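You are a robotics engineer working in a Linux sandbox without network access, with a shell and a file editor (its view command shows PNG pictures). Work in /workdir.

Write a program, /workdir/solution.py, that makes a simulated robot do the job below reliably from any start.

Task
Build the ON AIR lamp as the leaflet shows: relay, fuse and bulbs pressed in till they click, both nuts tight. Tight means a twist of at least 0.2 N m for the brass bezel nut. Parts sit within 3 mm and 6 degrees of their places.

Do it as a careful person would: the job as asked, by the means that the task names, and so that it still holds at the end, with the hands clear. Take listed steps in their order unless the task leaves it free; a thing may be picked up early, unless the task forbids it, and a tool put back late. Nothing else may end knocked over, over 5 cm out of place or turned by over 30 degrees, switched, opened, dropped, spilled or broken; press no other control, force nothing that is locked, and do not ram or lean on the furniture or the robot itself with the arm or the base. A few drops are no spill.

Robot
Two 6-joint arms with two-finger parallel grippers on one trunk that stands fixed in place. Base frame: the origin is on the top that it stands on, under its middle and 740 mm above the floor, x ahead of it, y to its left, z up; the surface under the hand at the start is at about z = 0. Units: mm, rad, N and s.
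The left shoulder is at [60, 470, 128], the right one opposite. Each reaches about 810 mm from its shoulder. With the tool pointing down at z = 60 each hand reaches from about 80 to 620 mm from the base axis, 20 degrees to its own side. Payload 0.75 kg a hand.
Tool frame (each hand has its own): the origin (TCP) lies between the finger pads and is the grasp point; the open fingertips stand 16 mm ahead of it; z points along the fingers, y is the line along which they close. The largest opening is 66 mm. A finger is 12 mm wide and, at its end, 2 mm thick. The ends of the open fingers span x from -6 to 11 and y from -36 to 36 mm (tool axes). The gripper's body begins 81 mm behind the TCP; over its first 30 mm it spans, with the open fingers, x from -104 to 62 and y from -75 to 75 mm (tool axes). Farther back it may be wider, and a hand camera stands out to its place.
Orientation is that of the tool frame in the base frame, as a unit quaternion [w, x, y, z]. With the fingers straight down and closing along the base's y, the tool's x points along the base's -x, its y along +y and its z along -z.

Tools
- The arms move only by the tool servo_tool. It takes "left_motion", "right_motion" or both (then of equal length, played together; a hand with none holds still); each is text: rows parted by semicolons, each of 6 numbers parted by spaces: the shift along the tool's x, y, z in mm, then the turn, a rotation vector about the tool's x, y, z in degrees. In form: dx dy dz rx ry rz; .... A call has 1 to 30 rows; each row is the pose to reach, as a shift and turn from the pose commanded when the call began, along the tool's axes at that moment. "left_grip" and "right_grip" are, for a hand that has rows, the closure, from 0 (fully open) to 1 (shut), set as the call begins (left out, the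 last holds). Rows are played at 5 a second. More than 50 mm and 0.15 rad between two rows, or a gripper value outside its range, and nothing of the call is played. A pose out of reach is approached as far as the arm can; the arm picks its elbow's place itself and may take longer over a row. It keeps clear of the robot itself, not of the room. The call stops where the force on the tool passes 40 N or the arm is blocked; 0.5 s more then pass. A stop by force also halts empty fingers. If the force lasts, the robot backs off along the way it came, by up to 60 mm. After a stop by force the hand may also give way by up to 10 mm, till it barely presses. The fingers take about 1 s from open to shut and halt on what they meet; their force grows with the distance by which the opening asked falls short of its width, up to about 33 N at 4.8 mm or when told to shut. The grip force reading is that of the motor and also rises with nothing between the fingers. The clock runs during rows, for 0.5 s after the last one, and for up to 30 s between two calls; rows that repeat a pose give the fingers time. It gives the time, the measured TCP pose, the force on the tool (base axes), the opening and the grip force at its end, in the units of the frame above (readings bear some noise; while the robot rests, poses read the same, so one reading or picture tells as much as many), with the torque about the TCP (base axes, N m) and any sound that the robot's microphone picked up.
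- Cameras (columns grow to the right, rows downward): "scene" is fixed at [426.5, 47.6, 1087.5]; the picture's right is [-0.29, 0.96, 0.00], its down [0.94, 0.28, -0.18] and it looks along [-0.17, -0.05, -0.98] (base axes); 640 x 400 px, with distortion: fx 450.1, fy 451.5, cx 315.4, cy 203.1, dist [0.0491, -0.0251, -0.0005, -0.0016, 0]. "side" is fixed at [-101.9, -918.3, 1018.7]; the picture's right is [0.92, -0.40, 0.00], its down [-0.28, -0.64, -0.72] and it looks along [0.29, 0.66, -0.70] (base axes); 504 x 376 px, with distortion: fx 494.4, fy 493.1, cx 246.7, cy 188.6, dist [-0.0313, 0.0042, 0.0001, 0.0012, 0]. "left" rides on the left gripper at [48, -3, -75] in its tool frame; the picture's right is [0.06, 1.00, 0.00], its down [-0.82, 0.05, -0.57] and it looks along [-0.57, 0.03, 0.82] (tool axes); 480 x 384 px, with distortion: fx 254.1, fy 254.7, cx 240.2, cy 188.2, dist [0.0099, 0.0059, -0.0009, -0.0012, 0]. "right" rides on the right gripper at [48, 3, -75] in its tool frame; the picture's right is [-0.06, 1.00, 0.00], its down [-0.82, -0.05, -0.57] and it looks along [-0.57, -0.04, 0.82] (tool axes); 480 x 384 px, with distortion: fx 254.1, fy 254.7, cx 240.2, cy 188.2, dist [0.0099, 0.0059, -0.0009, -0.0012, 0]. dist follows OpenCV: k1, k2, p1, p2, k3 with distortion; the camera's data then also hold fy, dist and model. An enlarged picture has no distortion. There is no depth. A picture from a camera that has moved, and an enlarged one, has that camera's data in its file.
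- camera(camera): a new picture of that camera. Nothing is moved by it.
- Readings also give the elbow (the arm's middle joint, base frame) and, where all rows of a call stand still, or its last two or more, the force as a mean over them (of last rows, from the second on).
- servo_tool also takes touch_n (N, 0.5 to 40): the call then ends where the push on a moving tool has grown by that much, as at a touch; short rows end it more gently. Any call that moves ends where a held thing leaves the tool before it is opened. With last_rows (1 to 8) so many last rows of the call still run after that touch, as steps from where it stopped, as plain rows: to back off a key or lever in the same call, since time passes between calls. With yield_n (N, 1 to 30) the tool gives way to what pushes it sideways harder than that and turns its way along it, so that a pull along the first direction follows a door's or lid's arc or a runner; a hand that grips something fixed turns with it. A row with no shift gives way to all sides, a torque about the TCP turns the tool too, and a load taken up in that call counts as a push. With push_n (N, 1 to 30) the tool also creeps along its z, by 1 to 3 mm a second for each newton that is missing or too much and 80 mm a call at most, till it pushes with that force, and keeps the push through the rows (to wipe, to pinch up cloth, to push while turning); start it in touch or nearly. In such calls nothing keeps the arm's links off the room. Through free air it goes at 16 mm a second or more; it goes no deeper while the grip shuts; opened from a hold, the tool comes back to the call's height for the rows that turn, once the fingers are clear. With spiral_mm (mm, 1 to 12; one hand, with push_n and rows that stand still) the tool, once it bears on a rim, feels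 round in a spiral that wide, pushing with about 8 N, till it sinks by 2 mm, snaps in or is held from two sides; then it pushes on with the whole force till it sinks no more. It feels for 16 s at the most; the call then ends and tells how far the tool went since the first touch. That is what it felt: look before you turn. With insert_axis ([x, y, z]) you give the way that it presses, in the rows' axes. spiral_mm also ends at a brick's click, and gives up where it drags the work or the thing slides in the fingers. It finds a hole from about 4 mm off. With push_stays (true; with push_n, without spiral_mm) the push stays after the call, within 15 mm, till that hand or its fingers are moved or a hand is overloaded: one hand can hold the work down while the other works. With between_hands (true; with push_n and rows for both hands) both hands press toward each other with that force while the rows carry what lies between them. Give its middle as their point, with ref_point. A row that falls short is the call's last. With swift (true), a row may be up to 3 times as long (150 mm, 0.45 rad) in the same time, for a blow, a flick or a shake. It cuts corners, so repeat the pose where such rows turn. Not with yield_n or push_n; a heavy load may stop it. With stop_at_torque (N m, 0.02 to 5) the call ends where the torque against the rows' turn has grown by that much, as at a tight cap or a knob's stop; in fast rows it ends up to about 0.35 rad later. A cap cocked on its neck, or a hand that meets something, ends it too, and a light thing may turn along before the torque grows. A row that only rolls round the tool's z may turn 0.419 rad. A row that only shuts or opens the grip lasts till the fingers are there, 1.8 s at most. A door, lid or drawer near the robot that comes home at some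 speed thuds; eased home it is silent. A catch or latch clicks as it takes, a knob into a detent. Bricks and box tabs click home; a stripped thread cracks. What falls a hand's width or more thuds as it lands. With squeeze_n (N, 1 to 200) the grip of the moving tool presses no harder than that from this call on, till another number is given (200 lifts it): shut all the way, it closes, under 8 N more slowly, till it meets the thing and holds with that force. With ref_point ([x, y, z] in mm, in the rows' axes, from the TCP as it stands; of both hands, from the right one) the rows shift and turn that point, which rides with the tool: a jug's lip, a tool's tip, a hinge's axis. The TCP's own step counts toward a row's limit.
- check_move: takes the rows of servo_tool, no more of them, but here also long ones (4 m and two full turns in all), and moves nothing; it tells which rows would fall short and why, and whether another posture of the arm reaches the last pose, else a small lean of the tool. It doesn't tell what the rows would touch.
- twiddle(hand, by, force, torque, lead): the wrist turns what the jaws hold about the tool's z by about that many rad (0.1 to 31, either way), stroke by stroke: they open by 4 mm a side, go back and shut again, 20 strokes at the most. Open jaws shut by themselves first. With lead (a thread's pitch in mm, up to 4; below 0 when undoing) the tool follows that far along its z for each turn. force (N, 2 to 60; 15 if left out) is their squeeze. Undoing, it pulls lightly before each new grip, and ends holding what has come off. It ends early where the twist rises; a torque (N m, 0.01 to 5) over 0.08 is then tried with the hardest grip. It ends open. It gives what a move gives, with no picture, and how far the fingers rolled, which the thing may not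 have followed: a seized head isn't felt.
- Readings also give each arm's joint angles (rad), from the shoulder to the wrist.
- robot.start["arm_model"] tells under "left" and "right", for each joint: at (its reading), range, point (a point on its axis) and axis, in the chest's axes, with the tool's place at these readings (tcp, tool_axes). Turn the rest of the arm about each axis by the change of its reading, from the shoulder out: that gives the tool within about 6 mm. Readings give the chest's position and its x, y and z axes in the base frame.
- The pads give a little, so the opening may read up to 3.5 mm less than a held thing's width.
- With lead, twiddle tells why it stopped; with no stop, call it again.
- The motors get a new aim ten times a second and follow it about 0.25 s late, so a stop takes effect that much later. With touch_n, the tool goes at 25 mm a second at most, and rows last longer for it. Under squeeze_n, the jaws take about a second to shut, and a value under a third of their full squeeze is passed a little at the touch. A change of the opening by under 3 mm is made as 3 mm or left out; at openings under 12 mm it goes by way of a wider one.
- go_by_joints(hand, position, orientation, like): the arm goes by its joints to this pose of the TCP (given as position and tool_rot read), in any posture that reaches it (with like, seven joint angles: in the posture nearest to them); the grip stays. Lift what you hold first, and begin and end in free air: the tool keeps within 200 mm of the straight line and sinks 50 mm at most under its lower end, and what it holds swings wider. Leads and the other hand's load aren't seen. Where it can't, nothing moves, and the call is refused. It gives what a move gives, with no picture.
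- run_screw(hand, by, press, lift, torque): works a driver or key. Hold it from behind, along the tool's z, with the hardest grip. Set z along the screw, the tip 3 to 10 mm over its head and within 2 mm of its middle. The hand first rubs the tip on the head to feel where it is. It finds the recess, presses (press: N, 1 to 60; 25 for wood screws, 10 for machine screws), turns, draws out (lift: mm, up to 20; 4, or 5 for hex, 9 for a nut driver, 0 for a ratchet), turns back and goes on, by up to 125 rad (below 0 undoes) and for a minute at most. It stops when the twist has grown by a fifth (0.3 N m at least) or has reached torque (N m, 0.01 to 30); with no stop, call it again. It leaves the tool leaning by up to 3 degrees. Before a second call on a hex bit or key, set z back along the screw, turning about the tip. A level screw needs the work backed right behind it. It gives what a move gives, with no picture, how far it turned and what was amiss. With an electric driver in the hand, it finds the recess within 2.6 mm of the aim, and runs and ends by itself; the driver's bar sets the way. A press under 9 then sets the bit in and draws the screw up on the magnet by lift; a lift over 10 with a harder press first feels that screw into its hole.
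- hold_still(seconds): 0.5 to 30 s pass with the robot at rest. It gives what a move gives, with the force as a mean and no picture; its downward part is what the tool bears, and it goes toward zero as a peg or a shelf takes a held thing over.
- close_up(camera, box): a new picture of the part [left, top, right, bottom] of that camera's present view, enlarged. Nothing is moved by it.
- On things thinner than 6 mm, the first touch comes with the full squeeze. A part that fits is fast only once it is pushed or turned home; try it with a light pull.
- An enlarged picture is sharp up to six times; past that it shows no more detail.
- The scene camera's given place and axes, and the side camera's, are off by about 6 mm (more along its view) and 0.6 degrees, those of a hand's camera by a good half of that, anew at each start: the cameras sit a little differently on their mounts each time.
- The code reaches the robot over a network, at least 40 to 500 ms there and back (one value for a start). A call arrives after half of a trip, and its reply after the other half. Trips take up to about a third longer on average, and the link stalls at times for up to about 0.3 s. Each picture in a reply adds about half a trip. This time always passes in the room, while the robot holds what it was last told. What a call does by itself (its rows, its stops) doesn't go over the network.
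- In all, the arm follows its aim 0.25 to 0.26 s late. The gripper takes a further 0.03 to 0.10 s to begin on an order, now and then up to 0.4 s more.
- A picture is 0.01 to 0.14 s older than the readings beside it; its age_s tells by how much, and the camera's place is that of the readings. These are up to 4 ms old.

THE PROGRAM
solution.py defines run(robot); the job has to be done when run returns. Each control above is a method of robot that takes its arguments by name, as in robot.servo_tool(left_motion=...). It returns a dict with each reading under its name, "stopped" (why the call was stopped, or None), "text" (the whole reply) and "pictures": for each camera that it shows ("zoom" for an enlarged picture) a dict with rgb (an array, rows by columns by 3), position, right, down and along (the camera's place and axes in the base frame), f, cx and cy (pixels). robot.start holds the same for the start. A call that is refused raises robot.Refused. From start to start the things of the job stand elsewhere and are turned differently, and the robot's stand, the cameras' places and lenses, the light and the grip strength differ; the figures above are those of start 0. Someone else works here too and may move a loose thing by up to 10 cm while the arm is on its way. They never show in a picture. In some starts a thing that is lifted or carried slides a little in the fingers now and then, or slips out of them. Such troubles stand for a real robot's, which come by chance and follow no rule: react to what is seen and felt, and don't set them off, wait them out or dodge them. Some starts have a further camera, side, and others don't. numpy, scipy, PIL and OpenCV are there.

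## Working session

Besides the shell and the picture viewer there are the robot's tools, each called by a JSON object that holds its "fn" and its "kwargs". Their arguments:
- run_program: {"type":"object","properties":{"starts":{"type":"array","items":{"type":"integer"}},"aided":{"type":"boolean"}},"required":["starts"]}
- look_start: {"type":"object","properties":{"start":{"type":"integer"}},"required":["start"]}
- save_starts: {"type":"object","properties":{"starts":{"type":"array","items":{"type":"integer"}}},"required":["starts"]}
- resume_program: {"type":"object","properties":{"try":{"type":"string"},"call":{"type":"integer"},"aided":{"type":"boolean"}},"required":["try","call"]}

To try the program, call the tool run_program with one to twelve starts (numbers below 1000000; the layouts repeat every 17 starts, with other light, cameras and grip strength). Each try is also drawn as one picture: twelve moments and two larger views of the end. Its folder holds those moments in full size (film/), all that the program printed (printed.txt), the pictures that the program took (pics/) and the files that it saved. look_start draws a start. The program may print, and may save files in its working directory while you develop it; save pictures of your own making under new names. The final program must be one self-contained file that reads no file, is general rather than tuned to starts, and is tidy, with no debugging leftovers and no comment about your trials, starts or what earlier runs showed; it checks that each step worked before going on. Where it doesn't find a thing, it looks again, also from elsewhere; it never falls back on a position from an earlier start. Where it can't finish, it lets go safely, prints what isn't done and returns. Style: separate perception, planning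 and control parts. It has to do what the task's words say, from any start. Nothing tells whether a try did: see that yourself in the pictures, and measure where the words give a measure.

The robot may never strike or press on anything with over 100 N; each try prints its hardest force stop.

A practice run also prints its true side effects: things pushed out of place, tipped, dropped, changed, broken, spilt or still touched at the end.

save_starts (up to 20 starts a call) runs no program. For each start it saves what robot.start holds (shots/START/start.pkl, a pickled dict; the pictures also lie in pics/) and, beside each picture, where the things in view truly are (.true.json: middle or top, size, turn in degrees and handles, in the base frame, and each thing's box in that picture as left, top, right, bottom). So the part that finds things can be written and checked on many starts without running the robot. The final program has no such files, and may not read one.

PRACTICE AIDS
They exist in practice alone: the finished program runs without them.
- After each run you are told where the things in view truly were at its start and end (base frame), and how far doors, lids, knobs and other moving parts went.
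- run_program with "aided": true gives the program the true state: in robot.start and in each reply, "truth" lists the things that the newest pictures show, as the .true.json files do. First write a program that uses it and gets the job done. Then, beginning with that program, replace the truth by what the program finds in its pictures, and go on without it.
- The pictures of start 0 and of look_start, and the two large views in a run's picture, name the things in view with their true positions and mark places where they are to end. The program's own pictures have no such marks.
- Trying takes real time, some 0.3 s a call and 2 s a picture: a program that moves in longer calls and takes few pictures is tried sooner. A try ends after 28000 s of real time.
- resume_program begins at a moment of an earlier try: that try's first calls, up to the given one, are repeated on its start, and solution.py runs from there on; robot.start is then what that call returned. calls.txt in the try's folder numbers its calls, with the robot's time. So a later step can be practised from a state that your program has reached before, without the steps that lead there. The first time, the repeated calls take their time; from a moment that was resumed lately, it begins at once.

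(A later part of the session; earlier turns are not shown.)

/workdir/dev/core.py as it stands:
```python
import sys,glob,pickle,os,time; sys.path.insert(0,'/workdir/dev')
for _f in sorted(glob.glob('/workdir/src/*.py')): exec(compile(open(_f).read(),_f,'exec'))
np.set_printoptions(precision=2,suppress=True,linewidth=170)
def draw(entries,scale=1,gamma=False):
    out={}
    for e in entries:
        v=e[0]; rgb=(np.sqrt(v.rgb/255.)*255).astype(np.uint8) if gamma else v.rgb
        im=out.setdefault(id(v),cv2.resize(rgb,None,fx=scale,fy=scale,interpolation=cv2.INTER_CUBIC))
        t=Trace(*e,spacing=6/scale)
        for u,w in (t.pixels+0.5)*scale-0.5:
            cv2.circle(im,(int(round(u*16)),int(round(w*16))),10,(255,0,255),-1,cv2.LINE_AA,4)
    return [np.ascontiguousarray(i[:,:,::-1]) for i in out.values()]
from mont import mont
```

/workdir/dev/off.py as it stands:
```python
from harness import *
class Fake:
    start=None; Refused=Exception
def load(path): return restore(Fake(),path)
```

{"fn": "run_program", "kwargs": {"starts": [201,202,203,204,205,206,207,208,209,210,211,212]}}

```text
start 201: the program ran to its end; ended at 1854 s after 962 calls; force stops 0; side effects: none; picture: runs/048_start201/film.png
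truly, at the start (base frame, mm): white reflector grid middle [370.0, 35.0, 32.0], turned -90.0 degrees; red letter lens middle [284.0, -181.0, 21.0], turned 82.0 degrees; red letter lens middle [162.0, -147.0, 16.0], turned -154.0 degrees; red letter lens middle [146.0, 247.0, 11.0], turned 110.0 degrees; red letter lens middle [314.0, 453.0, 17.0], turned 117.0 degrees; red letter lens middle [206.0, 386.0, 21.0], turned 110.0 degrees; black lamp bezel middle [463.0, 35.0, 22.0], turned -90.0 degrees; blue tally relay middle [347.0, 344.0, 19.0], turned 48.0 degrees; orange fuse carrier middle [487.0, -168.0, 17.0], turned -151.0 degrees; push-in bulb middle [326.0, 280.0, 19.0], turned 111.0 degrees; push-in bulb middle [501.0, 347.0, 19.0], turned -19.0 degrees; push-in bulb middle [492.0, 425.0, 19.0], turned 72.0 degrees; push-in bulb middle [290.0, -399.0, 9.0], turned 56.0 degrees; push-in bulb middle [388.0, -188.0, 19.0], turned -131.0 degrees; brass bezel nut middle [514.0, -281.0, 9.0], turned 178.0 degrees; brass bezel nut middle [349.0, -336.0, 17.0], turned 90.0 degrees
truly, at the end (base frame, mm): white reflector grid middle [254.0, 34.0, 48.0], turned -90.0 degrees; red letter lens middle [254.0, 153.0, 71.0], turned 90.0 degrees; red letter lens middle [254.0, 106.0, 71.0], turned 90.0 degrees; red letter lens middle [254.0, 10.0, 71.0], turned -90.0 degrees; red letter lens middle [254.0, -39.0, 71.0], turned -90.0 degrees; red letter lens middle [254.0, -86.0, 71.0], turned -90.0 degrees; black lamp bezel middle [254.0, 34.0, 73.0], turned -90.0 degrees; blue tally relay middle [267.0, 58.0, 35.0], turned 90.0 degrees; orange fuse carrier middle [241.0, 58.0, 32.0], turned -34.0 degrees; push-in bulb middle [255.0, 10.0, 37.0], turned -133.0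 degrees; push-in bulb middle [255.0, 106.0, 37.0], turned 149.0 degrees; push-in bulb middle [255.0, -86.0, 37.0], turned 1.0 degrees; push-in bulb middle [255.0, -38.0, 37.0], turned -178.0 degrees; brass bezel nut middle [254.0, 192.0, 83.0], turned -165.0 degrees; brass bezel nut middle [255.0, -124.0, 83.0], turned 25.0 degrees; teal t-shirt middle [319.0, -534.0, 36.0], its own corners (two of the hem, then the upper outer ends) [[395.0, -537.0, 1.0], [312.0, -563.0, 2.0], [291.0, -445.0, 10.0], [374.0, -600.0, 1.0]], the middle of its top edge [236.0, -476.0, 2.0], 17% lying open
Setback: the fuse is not where it was seen.
The lamp is built.

start 202: the program ran to its end; ended at 1848 s after 982 calls; force stops 0; side effects: none; picture: runs/048_start202/film.png
truly, at the start (base frame, mm): white reflector grid middle [370.0, 35.0, 32.0], turned -90.0 degrees; red letter lens middle [147.0, -287.0, 11.0], turned 169.0 degrees; red letter lens middle [212.0, -207.0, 21.0], turned -11.0 degrees; red letter lens middle [159.0, 211.0, 13.0], turned 93.0 degrees; red letter lens middle [420.0, 491.0, 11.0], turned 130.0 degrees; red letter lens middle [231.0, 352.0, 21.0], turned 79.0 degrees; black lamp bezel middle [463.0, 35.0, 22.0], turned -90.0 degrees; blue tally relay middle [374.0, 431.0, 19.0], turned -44.0 degrees; orange fuse carrier middle [324.0, -202.0, 17.0], turned 170.0 degrees; push-in bulb middle [359.0, 485.0, 9.0], turned 3.0 degrees; push-in bulb middle [450.0, 260.0, 19.0], turned -50.0 degrees; push-in bulb middle [312.0, 489.0, 9.0], turned -107.0 degrees; push-in bulb middle [339.0, -406.0, 9.0], turned 96.0 degrees; push-in bulb middle [314.0, -311.0, 19.0], turned -61.0 degrees; brass bezel nut middle [372.0, -169.0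, 17.0], turned 130.0 degrees; brass bezel nut middle [398.0, -371.0, 12.0], turned -44.0 degrees
truly, at the end (base frame, mm): white reflector grid middle [256.0, 34.0, 48.0], turned -90.0 degrees; red letter lens middle [257.0, 154.0, 71.0], turned 90.0 degrees; red letter lens middle [257.0, 106.0, 71.0], turned 90.0 degrees; red letter lens middle [256.0, 10.0, 71.0], turned -90.0 degrees; red letter lens middle [256.0, -38.0, 71.0], turned 90.0 degrees; red letter lens middle [256.0, -86.0, 71.0], turned -90.0 degrees; black lamp bezel middle [257.0, 34.0, 73.0], turned -90.0 degrees; blue tally relay middle [269.0, 58.0, 35.0], turned 90.0 degrees; orange fuse carrier middle [243.0, 58.0, 32.0], turned -123.0 degrees; push-in bulb middle [257.0, 106.0, 37.0], turned -173.0 degrees; push-in bulb middle [257.0, 154.0, 37.0], turned -120.0 degrees; push-in bulb middle [257.0, -86.0, 37.0], turned 63.0 degrees; push-in bulb middle [257.0, -38.0, 37.0], turned 178.0 degrees; brass bezel nut middle [257.0, 192.0, 83.0], turned 52.0 degrees; brass bezel nut middle [257.0, -124.0, 83.0], turned -49.0 degrees; teal t-shirt middle [319.0, -534.0, 36.0], its own corners (two of the hem, then the upper outer ends) [[395.0, -537.0, 1.0], [312.0, -563.0, 2.0], [292.0, -445.0, 10.0], [374.0, -600.0, 1.0]], the middle of its top edge [236.0, -476.0, 2.0], 17% lying open
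The lamp is built.

start 203: the program ran to its end; ended at 2123 s after 986 calls; force stops 0; side effects: none; picture: runs/048_start203/film.png
truly, at the start (base frame, mm): white reflector grid middle [370.0, -65.0, 32.0], turned -90.0 degrees; red letter lens middle [280.0, -432.0, 21.0], turned -13.0 degrees; red letter lens middle [200.0, -417.0, 21.0], turned 93.0 degrees; red letter lens middle [170.0, 166.0, 17.0], turned -177.0 degrees; red letter lens middle [468.0, 341.0, 19.0], turned 62.0 degrees; red letter lens middle [151.0, 90.0, 11.0], turned 24.0 degrees; black lamp bezel middle [463.0, -65.0, 22.0], turned -90.0 degrees; blue tally relay middle [385.0, 201.0, 19.0], turned 83.0 degrees; orange fuse carrier middle [539.0, -411.0, 7.0], turned 72.0 degrees; push-in bulb middle [345.0, 197.0, 19.0], turned 168.0 degrees; push-in bulb middle [329.0, 327.0, 19.0], turned 151.0 degrees; push-in bulb middle [418.0, 148.0, 19.0], turned -170.0 degrees; push-in bulb middle [417.0, -430.0, 19.0], turned -170.0 degrees; push-in bulb middle [398.0, -477.0, 11.0], turned -112.0 degrees; brass bezel nut middle [287.0, -292.0, 17.0], turned 99.0 degrees; brass bezel nut middle [381.0, -377.0, 17.0], turned 118.0 degrees
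truly, at the end (base frame, mm): white reflector grid middle [256.0, -65.0, 48.0], turned -90.0 degrees; red letter lens middle [255.0, 56.0, 71.0], turned -89.0 degrees; red letter lens middle [255.0, 8.0, 71.0], turned -90.0 degrees; red letter lens middle [256.0, -88.0, 71.0], turned -90.0 degrees; red letter lens middle [256.0, -136.0, 71.0], turned -90.0 degrees; red letter lens middle [256.0, -184.0, 71.0], turned -90.0 degrees; black lamp bezel middle [256.0, -65.0, 73.0], turned -90.0 degrees; blue tally relay middle [268.0, -41.0, 35.0], turned 90.0 degrees; orange fuse carrier middle [242.0, -41.0, 32.0], turned 19.0 degrees; push-in bulb middle [256.0, 7.0, 37.0], turned -176.0 degrees; push-in bulb middle [256.0, 55.0, 37.0], turned -104.0 degrees; push-in bulb middle [257.0, -89.0, 37.0], turned 150.0 degrees; push-in bulb middle [257.0, -137.0, 37.0], turned 180.0 degrees; push-in bulb middle [257.0, -185.0, 37.0], turned -164.0 degrees; brass bezel nut middle [256.0, 93.0, 83.0], turned 24.0 degrees; brass bezel nut middle [257.0, -223.0, 83.0], turned 92.0 degrees
Setback: the bulb has been moved.
The lamp is built.

start 204: the program ran to its end; ended at 1697 s after 951 calls; force stops 0; side effects: none; picture: runs/048_start204/film.png
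truly, at the start (base frame, mm): white reflector grid middle [370.0, -65.0, 32.0], turned -90.0 degrees; red letter lens middle [263.0, -352.0, 21.0], turned -14.0 degrees; red letter lens middle [165.0, -181.0, 16.0], turned -85.0 degrees; red letter lens middle [257.0, 288.0, 21.0], turned 73.0 degrees; red letter lens middle [370.0, 227.0, 21.0], turned 77.0 degrees; red letter lens middle [153.0, 124.0, 11.0], turned -88.0 degrees; black lamp bezel middle [463.0, -65.0, 22.0], turned -90.0 degrees; blue tally relay middle [415.0, 353.0, 13.0], turned -59.0 degrees; orange fuse carrier middle [365.0, -278.0, 17.0], turned 142.0 degrees; push-in bulb middle [341.0, 374.0, 9.0], turned -150.0 degrees; push-in bulb middle [348.0, 319.0, 19.0], turned -147.0 degrees; push-in bulb middle [496.0, 319.0, 19.0], turned -119.0 degrees; push-in bulb middle [455.0, -298.0, 18.0], turned 68.0 degrees; push-in bulb middle [475.0, -396.0, 19.0], turned 175.0 degrees; brass bezel nut middle [371.0, -442.0, 17.0], turned -18.0 degrees; brass bezel nut middle [492.0, -332.0, 17.0], turned 176.0 degrees
truly, at the end (base frame, mm): white reflector grid middle [256.0, -64.0, 48.0], turned -90.0 degrees; red letter lens middle [257.0, 56.0, 71.0], turned 90.0 degrees; red letter lens middle [257.0, 8.0, 71.0], turned 90.0 degrees; red letter lens middle [257.0, -89.0, 71.0], turned -90.0 degrees; red letter lens middle [256.0, -136.0, 71.0], turned 90.0 degrees; red letter lens middle [256.0, -185.0, 71.0], turned -90.0 degrees; black lamp bezel middle [257.0, -64.0, 73.0], turned -90.0 degrees; blue tally relay middle [268.0, -40.0, 35.0], turned 90.0 degrees; orange fuse carrier middle [242.0, -40.0, 33.0], turned -179.0 degrees; push-in bulb middle [256.0, 56.0, 37.0], turned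 -119.0 degrees; push-in bulb middle [256.0, -88.0, 37.0], turned 149.0 degrees; push-in bulb middle [256.0, 8.0, 37.0], turned 165.0 degrees; push-in bulb middle [256.0, -136.0, 37.0], turned 135.0 degrees; push-in bulb middle [256.0, -184.0, 37.0], turned 152.0 degrees; brass bezel nut middle [256.0, -222.0, 83.0], turned -15.0 degrees; brass bezel nut middle [256.0, 94.0, 83.0], turned 51.0 degrees
Setback: the relay is not where it was seen.
The lamp is built.

start 205: the program ran to its end; ended at 1592 s after 895 calls; force stops 0; side effects: none; picture: runs/048_start205/film.png
truly, at the start (base frame, mm): white reflector grid middle [370.0, 35.0, 32.0], turned -90.0 degrees; red letter lens middle [170.0, -60.0, 17.0], turned -38.0 degrees; red letter lens middle [230.0, -377.0, 17.0], turned 88.0 degrees; red letter lens middle [147.0, 274.0, 11.0], turned 120.0 degrees; red letter lens middle [453.0, 473.0, 11.0], turned -68.0 degrees; red letter lens middle [282.0, 366.0, 21.0], turned -115.0 degrees; black lamp bezel middle [463.0, 35.0, 22.0], turned -90.0 degrees; blue tally relay middle [323.0, 259.0, 19.0], turned -18.0 degrees; orange fuse carrier middle [296.0, -186.0, 17.0], turned 136.0 degrees; push-in bulb middle [477.0, 261.0, 19.0], turned -61.0 degrees; push-in bulb middle [382.0, 459.0, 9.0], turned 59.0 degrees; push-in bulb middle [318.0, 460.0, 9.0], turned -122.0 degrees; push-in bulb middle [307.0, -274.0, 19.0], turned -61.0 degrees; push-in bulb middle [339.0, -360.0, 19.0], turned -146.0 degrees; brass bezel nut middle [504.0, -340.0, 17.0], turned 21.0 degrees; brass bezel nut middle [379.0, -269.0, 17.0], turned 25.0 degrees
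truly, at the end (base frame, mm): white reflector grid middle [251.0, 34.0, 48.0], turned -91.0 degrees; red letter lens middle [252.0, 154.0, 71.0], turned -91.0 degrees; red letter lens middle [252.0, 106.0, 71.0], turned -90.0 degrees; red letter lens middle [251.0, 9.0, 71.0], turned -91.0 degrees; red letter lens middle [250.0, -38.0, 71.0], turned -91.0 degrees; red letter lens middle [250.0, -86.0, 71.0], turned -91.0 degrees; black lamp bezel middle [251.0, 34.0, 73.0], turned -91.0 degrees; blue tally relay middle [263.0, 58.0, 35.0], turned 89.0 degrees; orange fuse carrier middle [237.0, 58.0, 32.0], turned -125.0 degrees; push-in bulb middle [250.0, 10.0, 37.0], turned -166.0 degrees; push-in bulb middle [251.0, 106.0, 37.0], turned -179.0 degrees; push-in bulb middle [251.0, 154.0, 37.0], turned -120.0 degrees; push-in bulb middle [250.0, -38.0, 37.0], turned -132.0 degrees; push-in bulb middle [249.0, -86.0, 37.0], turned -146.0 degrees; brass bezel nut middle [249.0, -124.0, 83.0], turned 12.0 degrees; brass bezel nut middle [252.0, 192.0, 83.0], turned -48.0 degrees
Setback: the relay has moved.
The lamp is built.

start 206: the program ran to its end; ended at 1966 s after 999 calls; force stops 0; side effects: none; picture: runs/048_start206/film.png
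truly, at the start (base frame, mm): white reflector grid middle [370.0, -65.0, 32.0], turned -90.0 degrees; red letter lens middle [269.0, -392.0, 21.0], turned -108.0 degrees; red letter lens middle [153.0, -226.0, 11.0], turned 171.0 degrees; red letter lens middle [172.0, 202.0, 17.0], turned -177.0 degrees; red letter lens middle [425.0, 352.0, 17.0], turned 66.0 degrees; red letter lens middle [288.0, 238.0, 21.0], turned 121.0 degrees; black lamp bezel middle [463.0, -65.0, 22.0], turned -90.0 degrees; blue tally relay middle [474.0, 215.0, 19.0], turned 177.0 degrees; orange fuse carrier middle [384.0, -290.0, 17.0], turned -148.0 degrees; push-in bulb middle [359.0, 241.0, 19.0], turned -92.0 degrees; push-in bulb middle [301.0, 161.0, 19.0], turned 17.0 degrees; push-in bulb middle [306.0, 364.0, 9.0], turned 145.0 degrees; push-in bulb middle [460.0, -291.0, 19.0], turned -57.0 degrees; push-in bulb middle [488.0, -462.0, 19.0], turned -148.0 degrees; brass bezel nut middle [404.0, -374.0, 17.0], turned -95.0 degrees; brass bezel nut middle [317.0, -297.0, 17.0], turned 134.0 degrees
truly, at the end (base frame, mm): white reflector grid middle [255.0, -65.0, 48.0], turned -91.0 degrees; red letter lens middle [256.0, 54.0, 71.0], turned -90.0 degrees; red letter lens middle [256.0, 7.0, 71.0], turned -91.0 degrees; red letter lens middle [254.0, -90.0, 71.0], turned -91.0 degrees; red letter lens middle [254.0, -137.0, 71.0], turned -91.0 degrees; red letter lens middle [254.0, -185.0, 71.0], turned -90.0 degrees; black lamp bezel middle [255.0, -65.0, 73.0], turned -91.0 degrees; blue tally relay middle [268.0, -41.0, 35.0], turned 90.0 degrees; orange fuse carrier middle [242.0, -41.0, 32.0], turned -163.0 degrees; push-in bulb middle [256.0, 7.0, 37.0],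 turned 134.0 degrees; push-in bulb middle [255.0, -89.0, 37.0], turned 151.0 degrees; push-in bulb middle [257.0, 55.0, 37.0], turned -61.0 degrees; push-in bulb middle [255.0, -137.0, 37.0], turned 162.0 degrees; push-in bulb middle [254.0, -185.0, 37.0], turned 147.0 degrees; brass bezel nut middle [254.0, -223.0, 83.0], turned -66.0 degrees; brass bezel nut middle [257.0, 93.0, 83.0], turned -35.0 degrees
Setback: the fingers missed the lens A.
The lamp is built.

start 207: the program ran to its end; ended at 1895 s after 1014 calls; force stops 0; side effects: none; picture: runs/048_start207/film.png
truly, at the start (base frame, mm): white reflector grid middle [370.0, 35.0, 32.0], turned -90.0 degrees; red letter lens middle [172.0, -74.0, 17.0], turned 174.0 degrees; red letter lens middle [175.0, -313.0, 18.0], turned -178.0 degrees; red letter lens middle [292.0, 301.0, 21.0], turned 107.0 degrees; red letter lens middle [423.0, 493.0, 11.0], turned 113.0 degrees; red letter lens middle [193.0, 373.0, 21.0], turned -112.0 degrees; black lamp bezel middle [463.0, 35.0, 22.0], turned -90.0 degrees; blue tally relay middle [348.0, 401.0, 19.0], turned 179.0 degrees; orange fuse carrier middle [358.0, -237.0, 17.0], turned -102.0 degrees; push-in bulb middle [425.0, 431.0, 19.0], turned -53.0 degrees; push-in bulb middle [490.0, 354.0, 19.0], turned 43.0 degrees; push-in bulb middle [383.0, 335.0, 19.0], turned 121.0 degrees; push-in bulb middle [495.0, -336.0, 19.0], turned -25.0 degrees; push-in bulb middle [420.0, -193.0, 19.0], turned 168.0 degrees; brass bezel nut middle [402.0, -360.0, 17.0], turned 30.0 degrees; brass bezel nut middle [398.0, -239.0, 17.0], turned -155.0 degrees
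truly, at the end (base frame, mm): white reflector grid middle [253.0, 35.0, 48.0], turned -88.0 degrees; red letter lens middle [249.0, 156.0, 71.0], turned 92.0 degrees; red letter lens middle [251.0, 107.0, 71.0], turned 92.0 degrees; red letter lens middle [254.0, 11.0, 71.0], turned -88.0 degrees; red letter lens middle [255.0, -36.0, 71.0], turned 92.0 degrees; red letter lens middle [257.0, -85.0, 71.0], turned -88.0 degrees; black lamp bezel middle [253.0, 35.0, 73.0], turned -88.0 degrees; blue tally relay middle [263.0, 60.0, 35.0], turned 92.0 degrees; orange fuse carrier middle [237.0, 59.0, 32.0], turned -143.0 degrees; push-in bulb middle [248.0, 156.0, 37.0], turned -134.0 degrees; push-in bulb middle [253.0, 12.0, 37.0], turned -162.0 degrees; push-in bulb middle [256.0, -84.0, 37.0], turned -178.0 degrees; push-in bulb middle [255.0, -36.0, 37.0], turned -133.0 degrees; brass bezel nut middle [257.0, -122.0, 83.0], turned 24.0 degrees; brass bezel nut middle [247.0, 194.0, 83.0], turned -86.0 degrees; teal t-shirt middle [319.0, -534.0, 36.0], its own corners (two of the hem, then the upper outer ends) [[395.0, -537.0, 1.0], [312.0, -563.0, 2.0], [292.0, -445.0, 10.0], [374.0, -600.0, 1.0]], the middle of its top edge [236.0, -476.0, 2.0], 17% lying open
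The lamp is built.

start 208: the program ran to its end; ended at 1601 s after 811 calls; force stops 0; side effects: none; picture: runs/048_start208/film.png
truly, at the start (base frame, mm): white reflector grid middle [370.0, 35.0, 32.0], turned -90.0 degrees; red letter lens middle [170.0, -351.0, 17.0], turned 115.0 degrees; red letter lens middle [285.0, -207.0, 21.0], turned -153.0 degrees; red letter lens middle [265.0, 297.0, 21.0], turned 158.0 degrees; red letter lens middle [330.0, 477.0, 11.0], turned 65.0 degrees; red letter lens middle [165.0, 224.0, 16.0], turned 170.0 degrees; black lamp bezel middle [463.0, 35.0, 22.0], turned -90.0 degrees; blue tally relay middle [424.0, 263.0, 19.0], turned -129.0 degrees; orange fuse carrier middle [428.0, -194.0, 17.0], turned 167.0 degrees; push-in bulb middle [363.0, 370.0, 19.0], turned 19.0 degrees; push-in bulb middle [502.0, 443.0, 14.0], turned 77.0 degrees; push-in bulb middle [402.0, 314.0, 19.0], turned -63.0 degrees; push-in bulb middle [495.0, -249.0, 19.0], turned -169.0 degrees; push-in bulb middle [416.0, -300.0, 19.0], turned -120.0 degrees; brass bezel nut middle [382.0, -341.0, 17.0], turned -72.0 degrees; brass bezel nut middle [493.0, -297.0, 17.0], turned -37.0 degrees
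truly, at the end (base frame, mm): white reflector grid middle [260.0, 35.0, 48.0], turned -90.0 degrees; red letter lens middle [169.0, -351.0, 17.0], turned 115.0 degrees; red letter lens middle [260.0, 108.0, 71.0], turned 90.0 degrees; red letter lens middle [261.0, 12.0, 71.0], turned -90.0 degrees; red letter lens middle [261.0, -36.0, 71.0], turned -90.0 degrees; red letter lens middle [261.0, -85.0, 71.0], turned -90.0 degrees; black lamp bezel middle [463.0, 35.0, 22.0], turned -90.0 degrees; blue tally relay middle [272.0, 59.0, 35.0], turned 90.0 degrees; orange fuse carrier middle [246.0, 59.0, 32.0], turned 155.0 degrees; push-in bulb middle [260.0, 107.0, 37.0], turned 173.0 degrees; push-in bulb middle [260.0, 155.0, 37.0], turned -178.0 degrees; push-in bulb middle [260.0, -85.0, 37.0], turned 137.0 degrees; push-in bulb middle [260.0, 11.0, 37.0], turned 151.0 degrees; push-in bulb middle [260.0, -37.0, 37.0], turned -150.0 degrees; brass bezel nut middle [382.0, -341.0, 17.0], turned -72.0 degrees; brass bezel nut middle [493.0, -297.0, 17.0], turned -37.0 degrees
Setback: the bulb has been moved.
Setback: the lens O cannot be taken where it lies.
Setback: the lens O cannot be taken where it lies.
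Setback: the lens O cannot be taken where it lies.
Setback: the lens O cannot be taken where it lies.
Setback: the lens O cannot be taken where it lies.
Setback: the lens O cannot be taken where it lies.
Setback: the lens O cannot be taken where it lies.
Not done: lens O, bezel, nut, nut.

start 209: the program ran to its end; ended at 1948 s after 1105 calls; force stops 0; side effects: none; picture: runs/048_start209/film.png
truly, at the start (base frame, mm): white reflector grid middle [351.0, 68.0, 32.0], turned -87.0 degrees; red letter lens middle [224.0, -324.0, 21.0], turned -166.0 degrees; red letter lens middle [152.0, -80.0, 15.0], turned 50.0 degrees; red letter lens middle [173.0, 256.0, 17.0], turned -179.0 degrees; red letter lens middle [512.0, 420.0, 19.0], turned -166.0 degrees; red letter lens middle [251.0, 353.0, 21.0], turned 8.0 degrees; black lamp bezel middle [463.0, 35.0, 22.0], turned -90.0 degrees; blue tally relay middle [330.0, 457.0, 9.0], turned 88.0 degrees; orange fuse carrier middle [469.0, -182.0, 17.0], turned 172.0 degrees; push-in bulb middle [350.0, 374.0, 19.0], turned -104.0 degrees; push-in bulb middle [310.0, 355.0, 19.0], turned -165.0 degrees; push-in bulb middle [383.0, 381.0, 19.0], turned 177.0 degrees; push-in bulb middle [427.0, -171.0, 19.0], turned -103.0 degrees; push-in bulb middle [403.0, -264.0, 19.0], turned -97.0 degrees; brass bezel nut middle [504.0, -234.0, 17.0], turned -103.0 degrees; brass bezel nut middle [417.0, -374.0, 10.0], turned -160.0 degrees
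truly, at the end (base frame, mm): white reflector grid middle [254.0, 35.0, 48.0], turned -90.0 degrees; red letter lens middle [254.0, 155.0, 71.0], turned 90.0 degrees; red letter lens middle [254.0, 106.0, 71.0], turned -90.0 degrees; red letter lens middle [253.0, 11.0, 71.0], turned -91.0 degrees; red letter lens middle [253.0, -37.0, 71.0], turned 90.0 degrees; red letter lens middle [253.0, -85.0, 71.0], turned -90.0 degrees; black lamp bezel middle [254.0, 35.0, 73.0], turned -90.0 degrees; blue tally relay middle [267.0, 59.0, 35.0], turned 90.0 degrees; orange fuse carrier middle [241.0, 59.0, 32.0], turned -136.0 degrees; push-in bulb middle [255.0, 107.0, 37.0], turned -165.0 degrees; push-in bulb middle [254.0, 11.0, 37.0], turned -136.0 degrees; push-in bulb middle [254.0, -85.0, 37.0], turned 180.0 degrees; push-in bulb middle [254.0, -37.0, 37.0], turned 148.0 degrees; brass bezel nut middle [255.0, 193.0, 83.0], turned -131.0 degrees; brass bezel nut middle [254.0, -123.0, 83.0], turned -154.0 degrees; teal t-shirt middle [319.0, -534.0, 36.0], its own corners (two of the hem, then the upper outer ends) [[395.0, -537.0, 1.0], [312.0, -563.0, 2.0], [292.0, -445.0, 10.0], [374.0, -600.0, 1.0]], the middle of its top edge [236.0, -476.0, 2.0], 17% lying open
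Setback: the relay cannot be put down as it is held.
Setback: the relay cannot be put down as it is held.
Setback: the bezel has been moved.
The lamp is built.

start 210: the program ran to its end; ended at 1767 s after 969 calls; force stops 0; side effects: none; picture: runs/048_start210/film.png
truly, at the start (base frame, mm): white reflector grid middle [370.0, 35.0, 32.0], turned -90.0 degrees; red letter lens middle [269.0, -357.0, 21.0], turned -87.0 degrees; red letter lens middle [220.0, -221.0, 21.0], turned -76.0 degrees; red letter lens middle [153.0, 253.0, 11.0], turned 12.0 degrees; red letter lens middle [391.0, 405.0, 21.0], turned -120.0 degrees; red letter lens middle [200.0, 403.0, 21.0], turned 74.0 degrees; black lamp bezel middle [463.0, 35.0, 22.0], turned -90.0 degrees; blue tally relay middle [372.0, 304.0, 19.0], turned 83.0 degrees; orange fuse carrier middle [433.0, -172.0, 17.0], turned -117.0 degrees; push-in bulb middle [460.0, 467.0, 9.0], turned -73.0 degrees; push-in bulb middle [305.0, 276.0, 19.0], turned -142.0 degrees; push-in bulb middle [434.0, 266.0, 18.0], turned -146.0 degrees; push-in bulb middle [485.0, -167.0, 19.0], turned -110.0 degrees; push-in bulb middle [324.0, -298.0, 19.0], turned -101.0 degrees; brass bezel nut middle [514.0, -293.0, 9.0], turned 107.0 degrees; brass bezel nut middle [390.0, -354.0, 17.0], turned 159.0 degrees
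truly, at the end (base frame, mm): white reflector grid middle [256.0, 35.0, 48.0], turned -90.0 degrees; red letter lens middle [256.0, 155.0, 71.0], turned 90.0 degrees; red letter lens middle [256.0, 107.0, 71.0], turned -90.0 degrees; red letter lens middle [256.0, 11.0, 71.0], turned -90.0 degrees; red letter lens middle [256.0, -37.0, 71.0], turned 89.0 degrees; red letter lens middle [256.0, -85.0, 71.0], turned -90.0 degrees; black lamp bezel middle [256.0, 36.0, 73.0], turned -90.0 degrees; blue tally relay middle [269.0, 59.0, 35.0], turned -90.0 degrees; orange fuse carrier middle [243.0, 59.0, 32.0], turned -123.0 degrees; push-in bulb middle [258.0, 155.0, 37.0], turned -120.0 degrees; push-in bulb middle [257.0, 11.0, 37.0], turned 148.0 degrees; push-in bulb middle [257.0, -37.0, 37.0], turned -164.0 degrees; push-in bulb middle [257.0, -85.0, 37.0], turned -180.0 degrees; brass bezel nut middle [258.0, 193.0, 83.0], turned 154.0 degrees; brass bezel nut middle [256.0, -123.0, 83.0], turned 132.0 degrees; teal t-shirt middle [319.0, -534.0, 36.0], its own corners (two of the hem, then the upper outer ends) [[395.0, -537.0, 1.0], [312.0, -563.0, 2.0], [292.0, -445.0, 10.0], [374.0, -600.0, 1.0]], the middle of its top edge [236.0, -476.0, 2.0], 17% lying open
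The lamp is built.

start 211: the program ran to its end; ended at 1747 s after 979 calls; force stops 0; side effects: none; picture: runs/048_start211/film.png
truly, at the start (base frame, mm): white reflector grid middle [370.0, 35.0, 32.0], turned -90.0 degrees; red letter lens middle [152.0, -309.0, 11.0], turned 7.0 degrees; red letter lens middle [147.0, -78.0, 11.0], turned 53.0 degrees; red letter lens middle [286.0, 331.0, 21.0], turned 123.0 degrees; red letter lens middle [417.0, 492.0, 11.0], turned -71.0 degrees; red letter lens middle [147.0, 340.0, 11.0], turned 81.0 degrees; black lamp bezel middle [463.0, 35.0, 22.0], turned -90.0 degrees; blue tally relay middle [336.0, 262.0, 19.0], turned 123.0 degrees; orange fuse carrier middle [473.0, -158.0, 17.0], turned -18.0 degrees; push-in bulb middle [493.0, 279.0, 19.0], turned -81.0 degrees; push-in bulb middle [491.0, 323.0, 19.0], turned -96.0 degrees; push-in bulb middle [416.0, 253.0, 19.0], turned -137.0 degrees; push-in bulb middle [361.0, -220.0, 19.0], turned -90.0 degrees; push-in bulb middle [392.0, -291.0, 19.0], turned 163.0 degrees; brass bezel nut middle [489.0, -210.0, 17.0], turned 42.0 degrees; brass bezel nut middle [494.0, -328.0, 17.0], turned -156.0 degrees
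truly, at the end (base frame, mm): white reflector grid middle [254.0, 35.0, 48.0], turned -89.0 degrees; red letter lens middle [253.0, 155.0, 71.0], turned -89.0 degrees; red letter lens middle [253.0, 107.0, 71.0], turned 91.0 degrees; red letter lens middle [255.0, 11.0, 71.0], turned -89.0 degrees; red letter lens middle [255.0, -37.0, 71.0], turned -89.0 degrees; red letter lens middle [256.0, -85.0, 71.0], turned -89.0 degrees; black lamp bezel middle [255.0, 35.0, 73.0], turned -89.0 degrees; blue tally relay middle [266.0, 60.0, 35.0], turned 90.0 degrees; push-in bulb middle [253.0, 108.0, 37.0], turned 164.0 degrees; push-in bulb middle [252.0, 156.0, 37.0], turned -180.0 degrees; push-in bulb middle [255.0, 12.0, 37.0], turned 163.0 degrees; push-in bulb middle [256.0, -36.0, 37.0], turned 134.0 degrees; push-in bulb middle [257.0, -84.0, 37.0], turned -161.0 degrees; brass bezel nut middle [252.0, 194.0, 83.0], turned -51.0 degrees; brass bezel nut middle [258.0, -122.0, 83.0], turned -168.0 degrees; teal t-shirt middle [319.0, -534.0, 36.0], its own corners (two of the hem, then the upper outer ends) [[395.0, -537.0, 1.0], [312.0, -563.0, 2.0], [292.0, -445.0, 10.0], [374.0, -600.0, 1.0]], the middle of its top edge [236.0, -476.0, 2.0], 17% lying open
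The lamp is built.

start 212: the program ran to its end; ended at 1990 s after 1060 calls; force stops 0; side effects: none; picture: runs/048_start212/film.png
truly, at the start (base frame, mm): white reflector grid middle [362.0, 44.0, 32.0], turned -90.0 degrees; red letter lens middle [169.0, -288.0, 17.0], turned -23.0 degrees; red letter lens middle [283.0, -371.0, 19.0], turned 160.0 degrees; red letter lens middle [221.0, 305.0, 21.0], turned 2.0 degrees; red letter lens middle [306.0, 288.0, 21.0], turned 17.0 degrees; red letter lens middle [245.0, 375.0, 21.0], turned -90.0 degrees; black lamp bezel middle [463.0, 35.0, 22.0], turned -90.0 degrees; blue tally relay middle [511.0, 394.0, 17.0], turned 74.0 degrees; orange fuse carrier middle [461.0, -197.0, 17.0], turned -121.0 degrees; push-in bulb middle [346.0, 460.0, 8.0], turned 61.0 degrees; push-in bulb middle [375.0, 402.0, 19.0], turned -116.0 degrees; push-in bulb middle [448.0, 472.0, 9.0], turned 113.0 degrees; push-in bulb middle [451.0, -251.0, 30.0], turned 101.0 degrees; push-in bulb middle [340.0, -153.0, 19.0], turned 173.0 degrees; brass bezel nut middle [389.0, -177.0, 17.0], turned -18.0 degrees; brass bezel nut middle [404.0, -239.0, 17.0], turned -9.0 degrees
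truly, at the end (base frame, mm): white reflector grid middle [256.0, 36.0, 48.0], turned -90.0 degrees; red letter lens middle [255.0, 156.0, 71.0], turned -90.0 degrees; red letter lens middle [256.0, 108.0, 71.0], turned 90.0 degrees; red letter lens middle [256.0, 11.0, 71.0], turned -90.0 degrees; red letter lens middle [257.0, -36.0, 71.0], turned 90.0 degrees; red letter lens middle [257.0, -84.0, 71.0], turned -90.0 degrees; black lamp bezel middle [256.0, 35.0, 73.0], turned -90.0 degrees; blue tally relay middle [268.0, 59.0, 35.0], turned 91.0 degrees; orange fuse carrier middle [242.0, 59.0, 32.0], turned -123.0 degrees; push-in bulb middle [256.0, 155.0, 37.0], turned 1.0 degrees; push-in bulb middle [256.0, -85.0, 37.0], turned -154.0 degrees; push-in bulb middle [256.0, -37.0, 37.0], turned -144.0 degrees; brass bezel nut middle [256.0, 193.0, 83.0], turned -86.0 degrees; brass bezel nut middle [256.0, -123.0, 83.0], turned -20.0 degrees; teal t-shirt middle [319.0, -534.0, 36.0], its own corners (two of the hem, then the upper outer ends) [[395.0, -537.0, 1.0], [312.0, -563.0, 2.0], [291.0, -445.0, 10.0], [374.0, -600.0, 1.0]], the middle of its top edge [236.0, -476.0, 2.0], 17% lying open
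The lamp is built.
```

```bash
cd /workdir; cat dev/virt.py; tail -30 runs/048_start208/calls.txt | awk '{printf "%s:%s ", $1,$4}'; ls runs/048_start208/pics | grep png | tail -30 | tr '\n' ' '
```

```text
"""whole-job planning with perfect sight and motion, on shuffled layouts"""
from off import *
import core, io, types, traceback
G=core.__dict__
for n in ('dev_note','dev_fit','dev_checkpoint','dev_things','dev_look'): G[n]=lambda *a,**k:None
LOG=[]; SETTLES.append((0,0))
G['dev_plan']=lambda part,leg: LOG.append(f"{part}:{leg[0].arm.name[0]}{leg[0].hold.lean}{'' if leg[2] else '>'}")
FIT=types.SimpleNamespace(count=100,support=1.0)
G['fit_thing']=lambda t,*a,**k:(t.at(t.T.copy()),FIT)
G['judge']=lambda *a:1.0
G['measure_loose']=lambda p,*a:(p.at(p.T.copy()),1.0)
G['measure_held']=lambda p,*a:(p,1.0)
G['measure_seated']=lambda p,*a:(p,1.0)
G['measure_frame']=lambda p,*a:(p,FIT)
def call(s,tool,**k): return {'stopped':None}
def play(s,arm,aims,grip=None,**o):
    aims=list(aims); arm.aim=aims[-1]
    if grip is not None: arm.width=max(grip,s.block if grip==0 else 0)
def follow(s,arm,path,free=True,**o):
    if o.get('grip') is not None: arm.width=o['grip']
    arm.q=arm.aim=np.array(path[-1])
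    assert (arm.q>arm.chain.limits[:,0]-0.01).all() and (arm.q<arm.chain.limits[:,1]+0.01).all(),('limit',np.degrees(arm.q).round())
def settle(s,arm,goal,*a,**k): arm.q=arm.aim=arm.joints(goal); return 0.0
Rig.call=call; Rig.play=play; Rig.follow=follow; Rig.settle=settle; Rig.resume=lambda s,a:None; Rig.block=0
Bench.look=lambda s,arm,grasp=None,learn=True: types.SimpleNamespace(T=arm.calibration.camera(arm.q),screens=[])
Bench.watch_things=lambda *a,**k:None
Bench.survey=lambda s:[s.park(a) for a in s.rig.arms]
Bench.search=lambda s,seat:None
_take=Worker.take
def take(s,part,tk,put,views):
    s.rig.block=tk.hold.width
    try: _take(s,part,tk,put,views)
    finally: s.rig.block=0
Worker.take=take
def drive(s,tool,seat):
    s.dip(tool,seat.entry,3.5); s.rig.glide(s.arm,tool); s.rig.clicked.add(seat); return True
Worker.drive=drive
def lower(s,tool,seat):
    s.dip(tool,seat.entry,3.5); s.rig.glide(s.arm,along(UP,THREAD if seat.kind is NUT else 0,tool))
Worker.lower=lower
_secure=Worker.secure
def secure(s,part,seat):
    if seat.kind in PINS+(LENS,) and R.random()<0.3:
        s.stand_over(part, apply(part.T, (0, 0, part.kind.height)), (2.5, 0, FINGERTIP), 0); s.rise()
    _secure(s,part,seat)
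Worker.secure=secure
def screw(s,nut,seat):
    level=s.bench.place_of(seat)[2,3]
    tool=s.stand_over(nut, np.r_[nut.T[:2, 3], level + NUT_TIPS], (0, 0, FINGERTIP), NUT_OPENING)
    s.rig.glide(s.arm,tool); s.arm.q=s.arm.q.copy(); s.arm.q[5]=R.uniform(-2.8,2.8); s.rise()
Worker.screw=screw
def shuffle(b,part):
    others=[t for t in b.things if t is not part]; room=Room([(t.shape,t.T) for t in others]+[(LEAFLET,np.eye(4))]+[(h,np.eye(4)) for h in b.heaps])
    for _ in range(200):
        a=R.uniform(0,2*np.pi); d=R.uniform(20,100); mid=part.middle+d*np.array([np.cos(a),np.sin(a),0])
        if not(-130<mid[0]<290 and abs(mid[1])<470): continue
        rest,h,_=part.kind.rests[0] if R.random()<0.75 else part.kind.rests[R.integers(len(part.kind.rests))]
        yaw=R.uniform(0,360) if part.kind in PARTS else heading(part.T[:3,0])+R.uniform(-8,8)
        T=shift(mid[0],mid[1],ground(mid)+h+0.05)@turn(z=yaw)@rest@shift(z=-part.kind.middle)
        if GROUND.clearance(part.shape,T,2)>-0.6 and room.clearance(part.shape,shift(z=0.3)@T,3)>GAP and all(np.linalg.norm((mid-a.shoulder)[:2])>150 for a in b.rig.arms):
            part.T=T; LOG.append(f"~{part}{mid[:2].round()}"); return
GAP=float(os.environ.get('GAP',1))
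BASES=[sorted(glob.glob(d+'/ck*.pkl'))[0][len('/workdir/runs/'):] for d in sorted(glob.glob('/workdir/runs/0[3-9]*')) if glob.glob(d+'/ck00[6-8]*.pkl')]
def one(seed,verbose=False):
    global R; R=np.random.default_rng(seed); LOG.clear()
    for _ in range(99):
        base=BASES[R.integers(len(BASES))]
        try: job=load(base)
        except Exception: continue
        b=job.bench
        if len(b.things)==18 and not any(t.seat for t in b.things): break
    for t in b.things[4:]:
        if R.random()<0.3: shuffle(b,t)
    if R.random()<0.25: shuffle(b,b.things[2+R.integers(2)])
    for a in job.rig.arms: a.aim=a.q
    out=io.StringIO(); t0=time.time()
    fill=job.fill
    def f(seat,step):
        if R.random()<0.1: b.move_lamp(shift(*R.normal((-2,0),3))@turn(z=R.normal(0,0.7)))
        fill(seat,step)
    job.fill=f
    with contextlib.redirect_stdout(sys.stdout if verbose else out):
        try: job.run()
        except Exception: print('Setback: CRASH',traceback.format_exc()[-600:])
    lines=[l for l in out.getvalue().split('\n') if l.startswith(('Setback','While','Not done'))]
    short=[f"{l[9:] if l[0]=='S' else l}x{len(list(g))}" for l,g in itertools.groupby(lines)]
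    print(seed,base[:14],'%.0fs'%(time.time()-t0),sum('>' in l for l in LOG),'stopovers',' | '.join(short),flush=True)
    return job
if __name__=='__main__':
    for s in range(int(sys.argv[1]),int(sys.argv[2])): one(s)
782:servo_tool 783:servo_tool 784:hold_still 785:camera 786:hold_still 787:servo_tool 788:servo_tool 789:servo_tool 790:servo_tool 791:camera 792:close_up 793:close_up 794:close_up 795:close_up 796:close_up 797:close_up 798:close_up 799:servo_tool 800:hold_still 801:camera 802:servo_tool 803:servo_tool 804:servo_tool 805:hold_still 806:camera 807:hold_still 808:servo_tool 809:servo_tool 810:servo_tool 811:servo_tool 805_scene.png 806_zoom.png 807_zoom.png 808_zoom.png 809_zoom.png 810_zoom.png 811_zoom.png 812_zoom.png 815_right.png 820_right.png 826_scene.png 827_zoom.png 828_zoom.png 829_zoom.png 830_zoom.png 831_zoom.png 832_zoom.png 833_zoom.png 836_right.png 841_right.png 847_scene.png 848_zoom.png 849_zoom.png 850_zoom.png 851_zoom.png 852_zoom.png 853_zoom.png 854_zoom.png 857_right.png 862_right.png 
```

View /workdir/runs/048_start208/film.png

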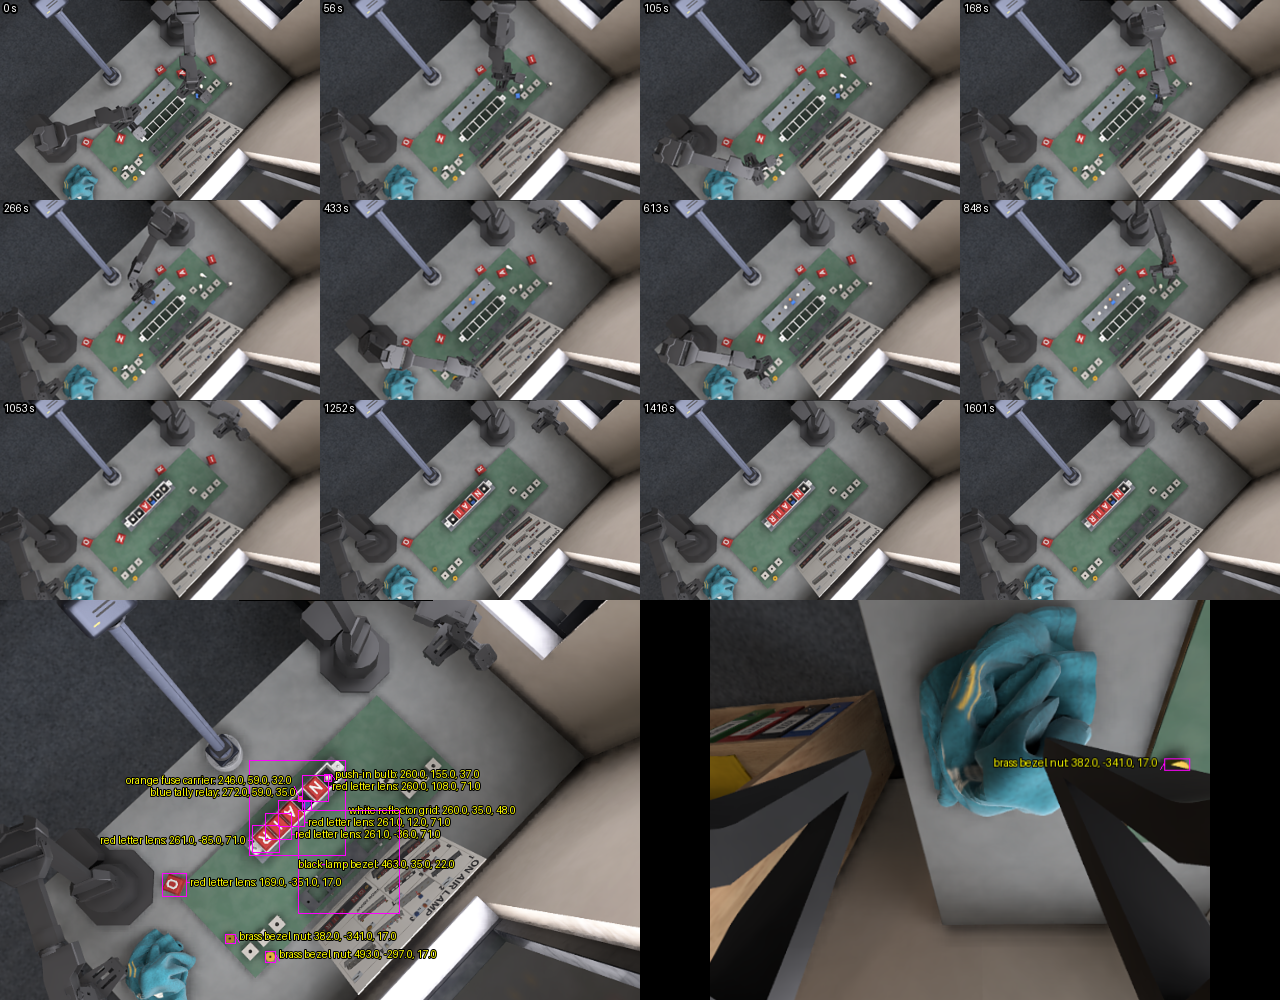

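```bash
cd /workdir; ls runs | tail -15; wc -l src/*; cat runs/048_start208/printed.txt 2>/dev/null | head -60
```

```text
046_start2021
046_start2022
047_start2016
048_start201
048_start202
048_start203
048_start204
048_start205
048_start206
048_start207
048_start208
048_start209
048_start210
048_start211
048_start212
   202 src/a_geom.py
   198 src/b_vision.py
   173 src/c_kit.py
   477 src/d_find.py
   149 src/e_arm.py
   273 src/f_motion.py
   429 src/g_plan.py
   320 src/h_bench.py
   444 src/i_skills.py
   107 src/j_job.py
    37 src/z_dev.py
  2809 total
Setback: the bulb has been moved.
Setback: the lens O cannot be taken where it lies.
Setback: the lens O cannot be taken where it lies.
Setback: the lens O cannot be taken where it lies.
Setback: the lens O cannot be taken where it lies.
Setback: the lens O cannot be taken where it lies.
Setback: the lens O cannot be taken where it lies.
Setback: the lens O cannot be taken where it lies.
Not done: lens O, bezel, nut, nut.
```

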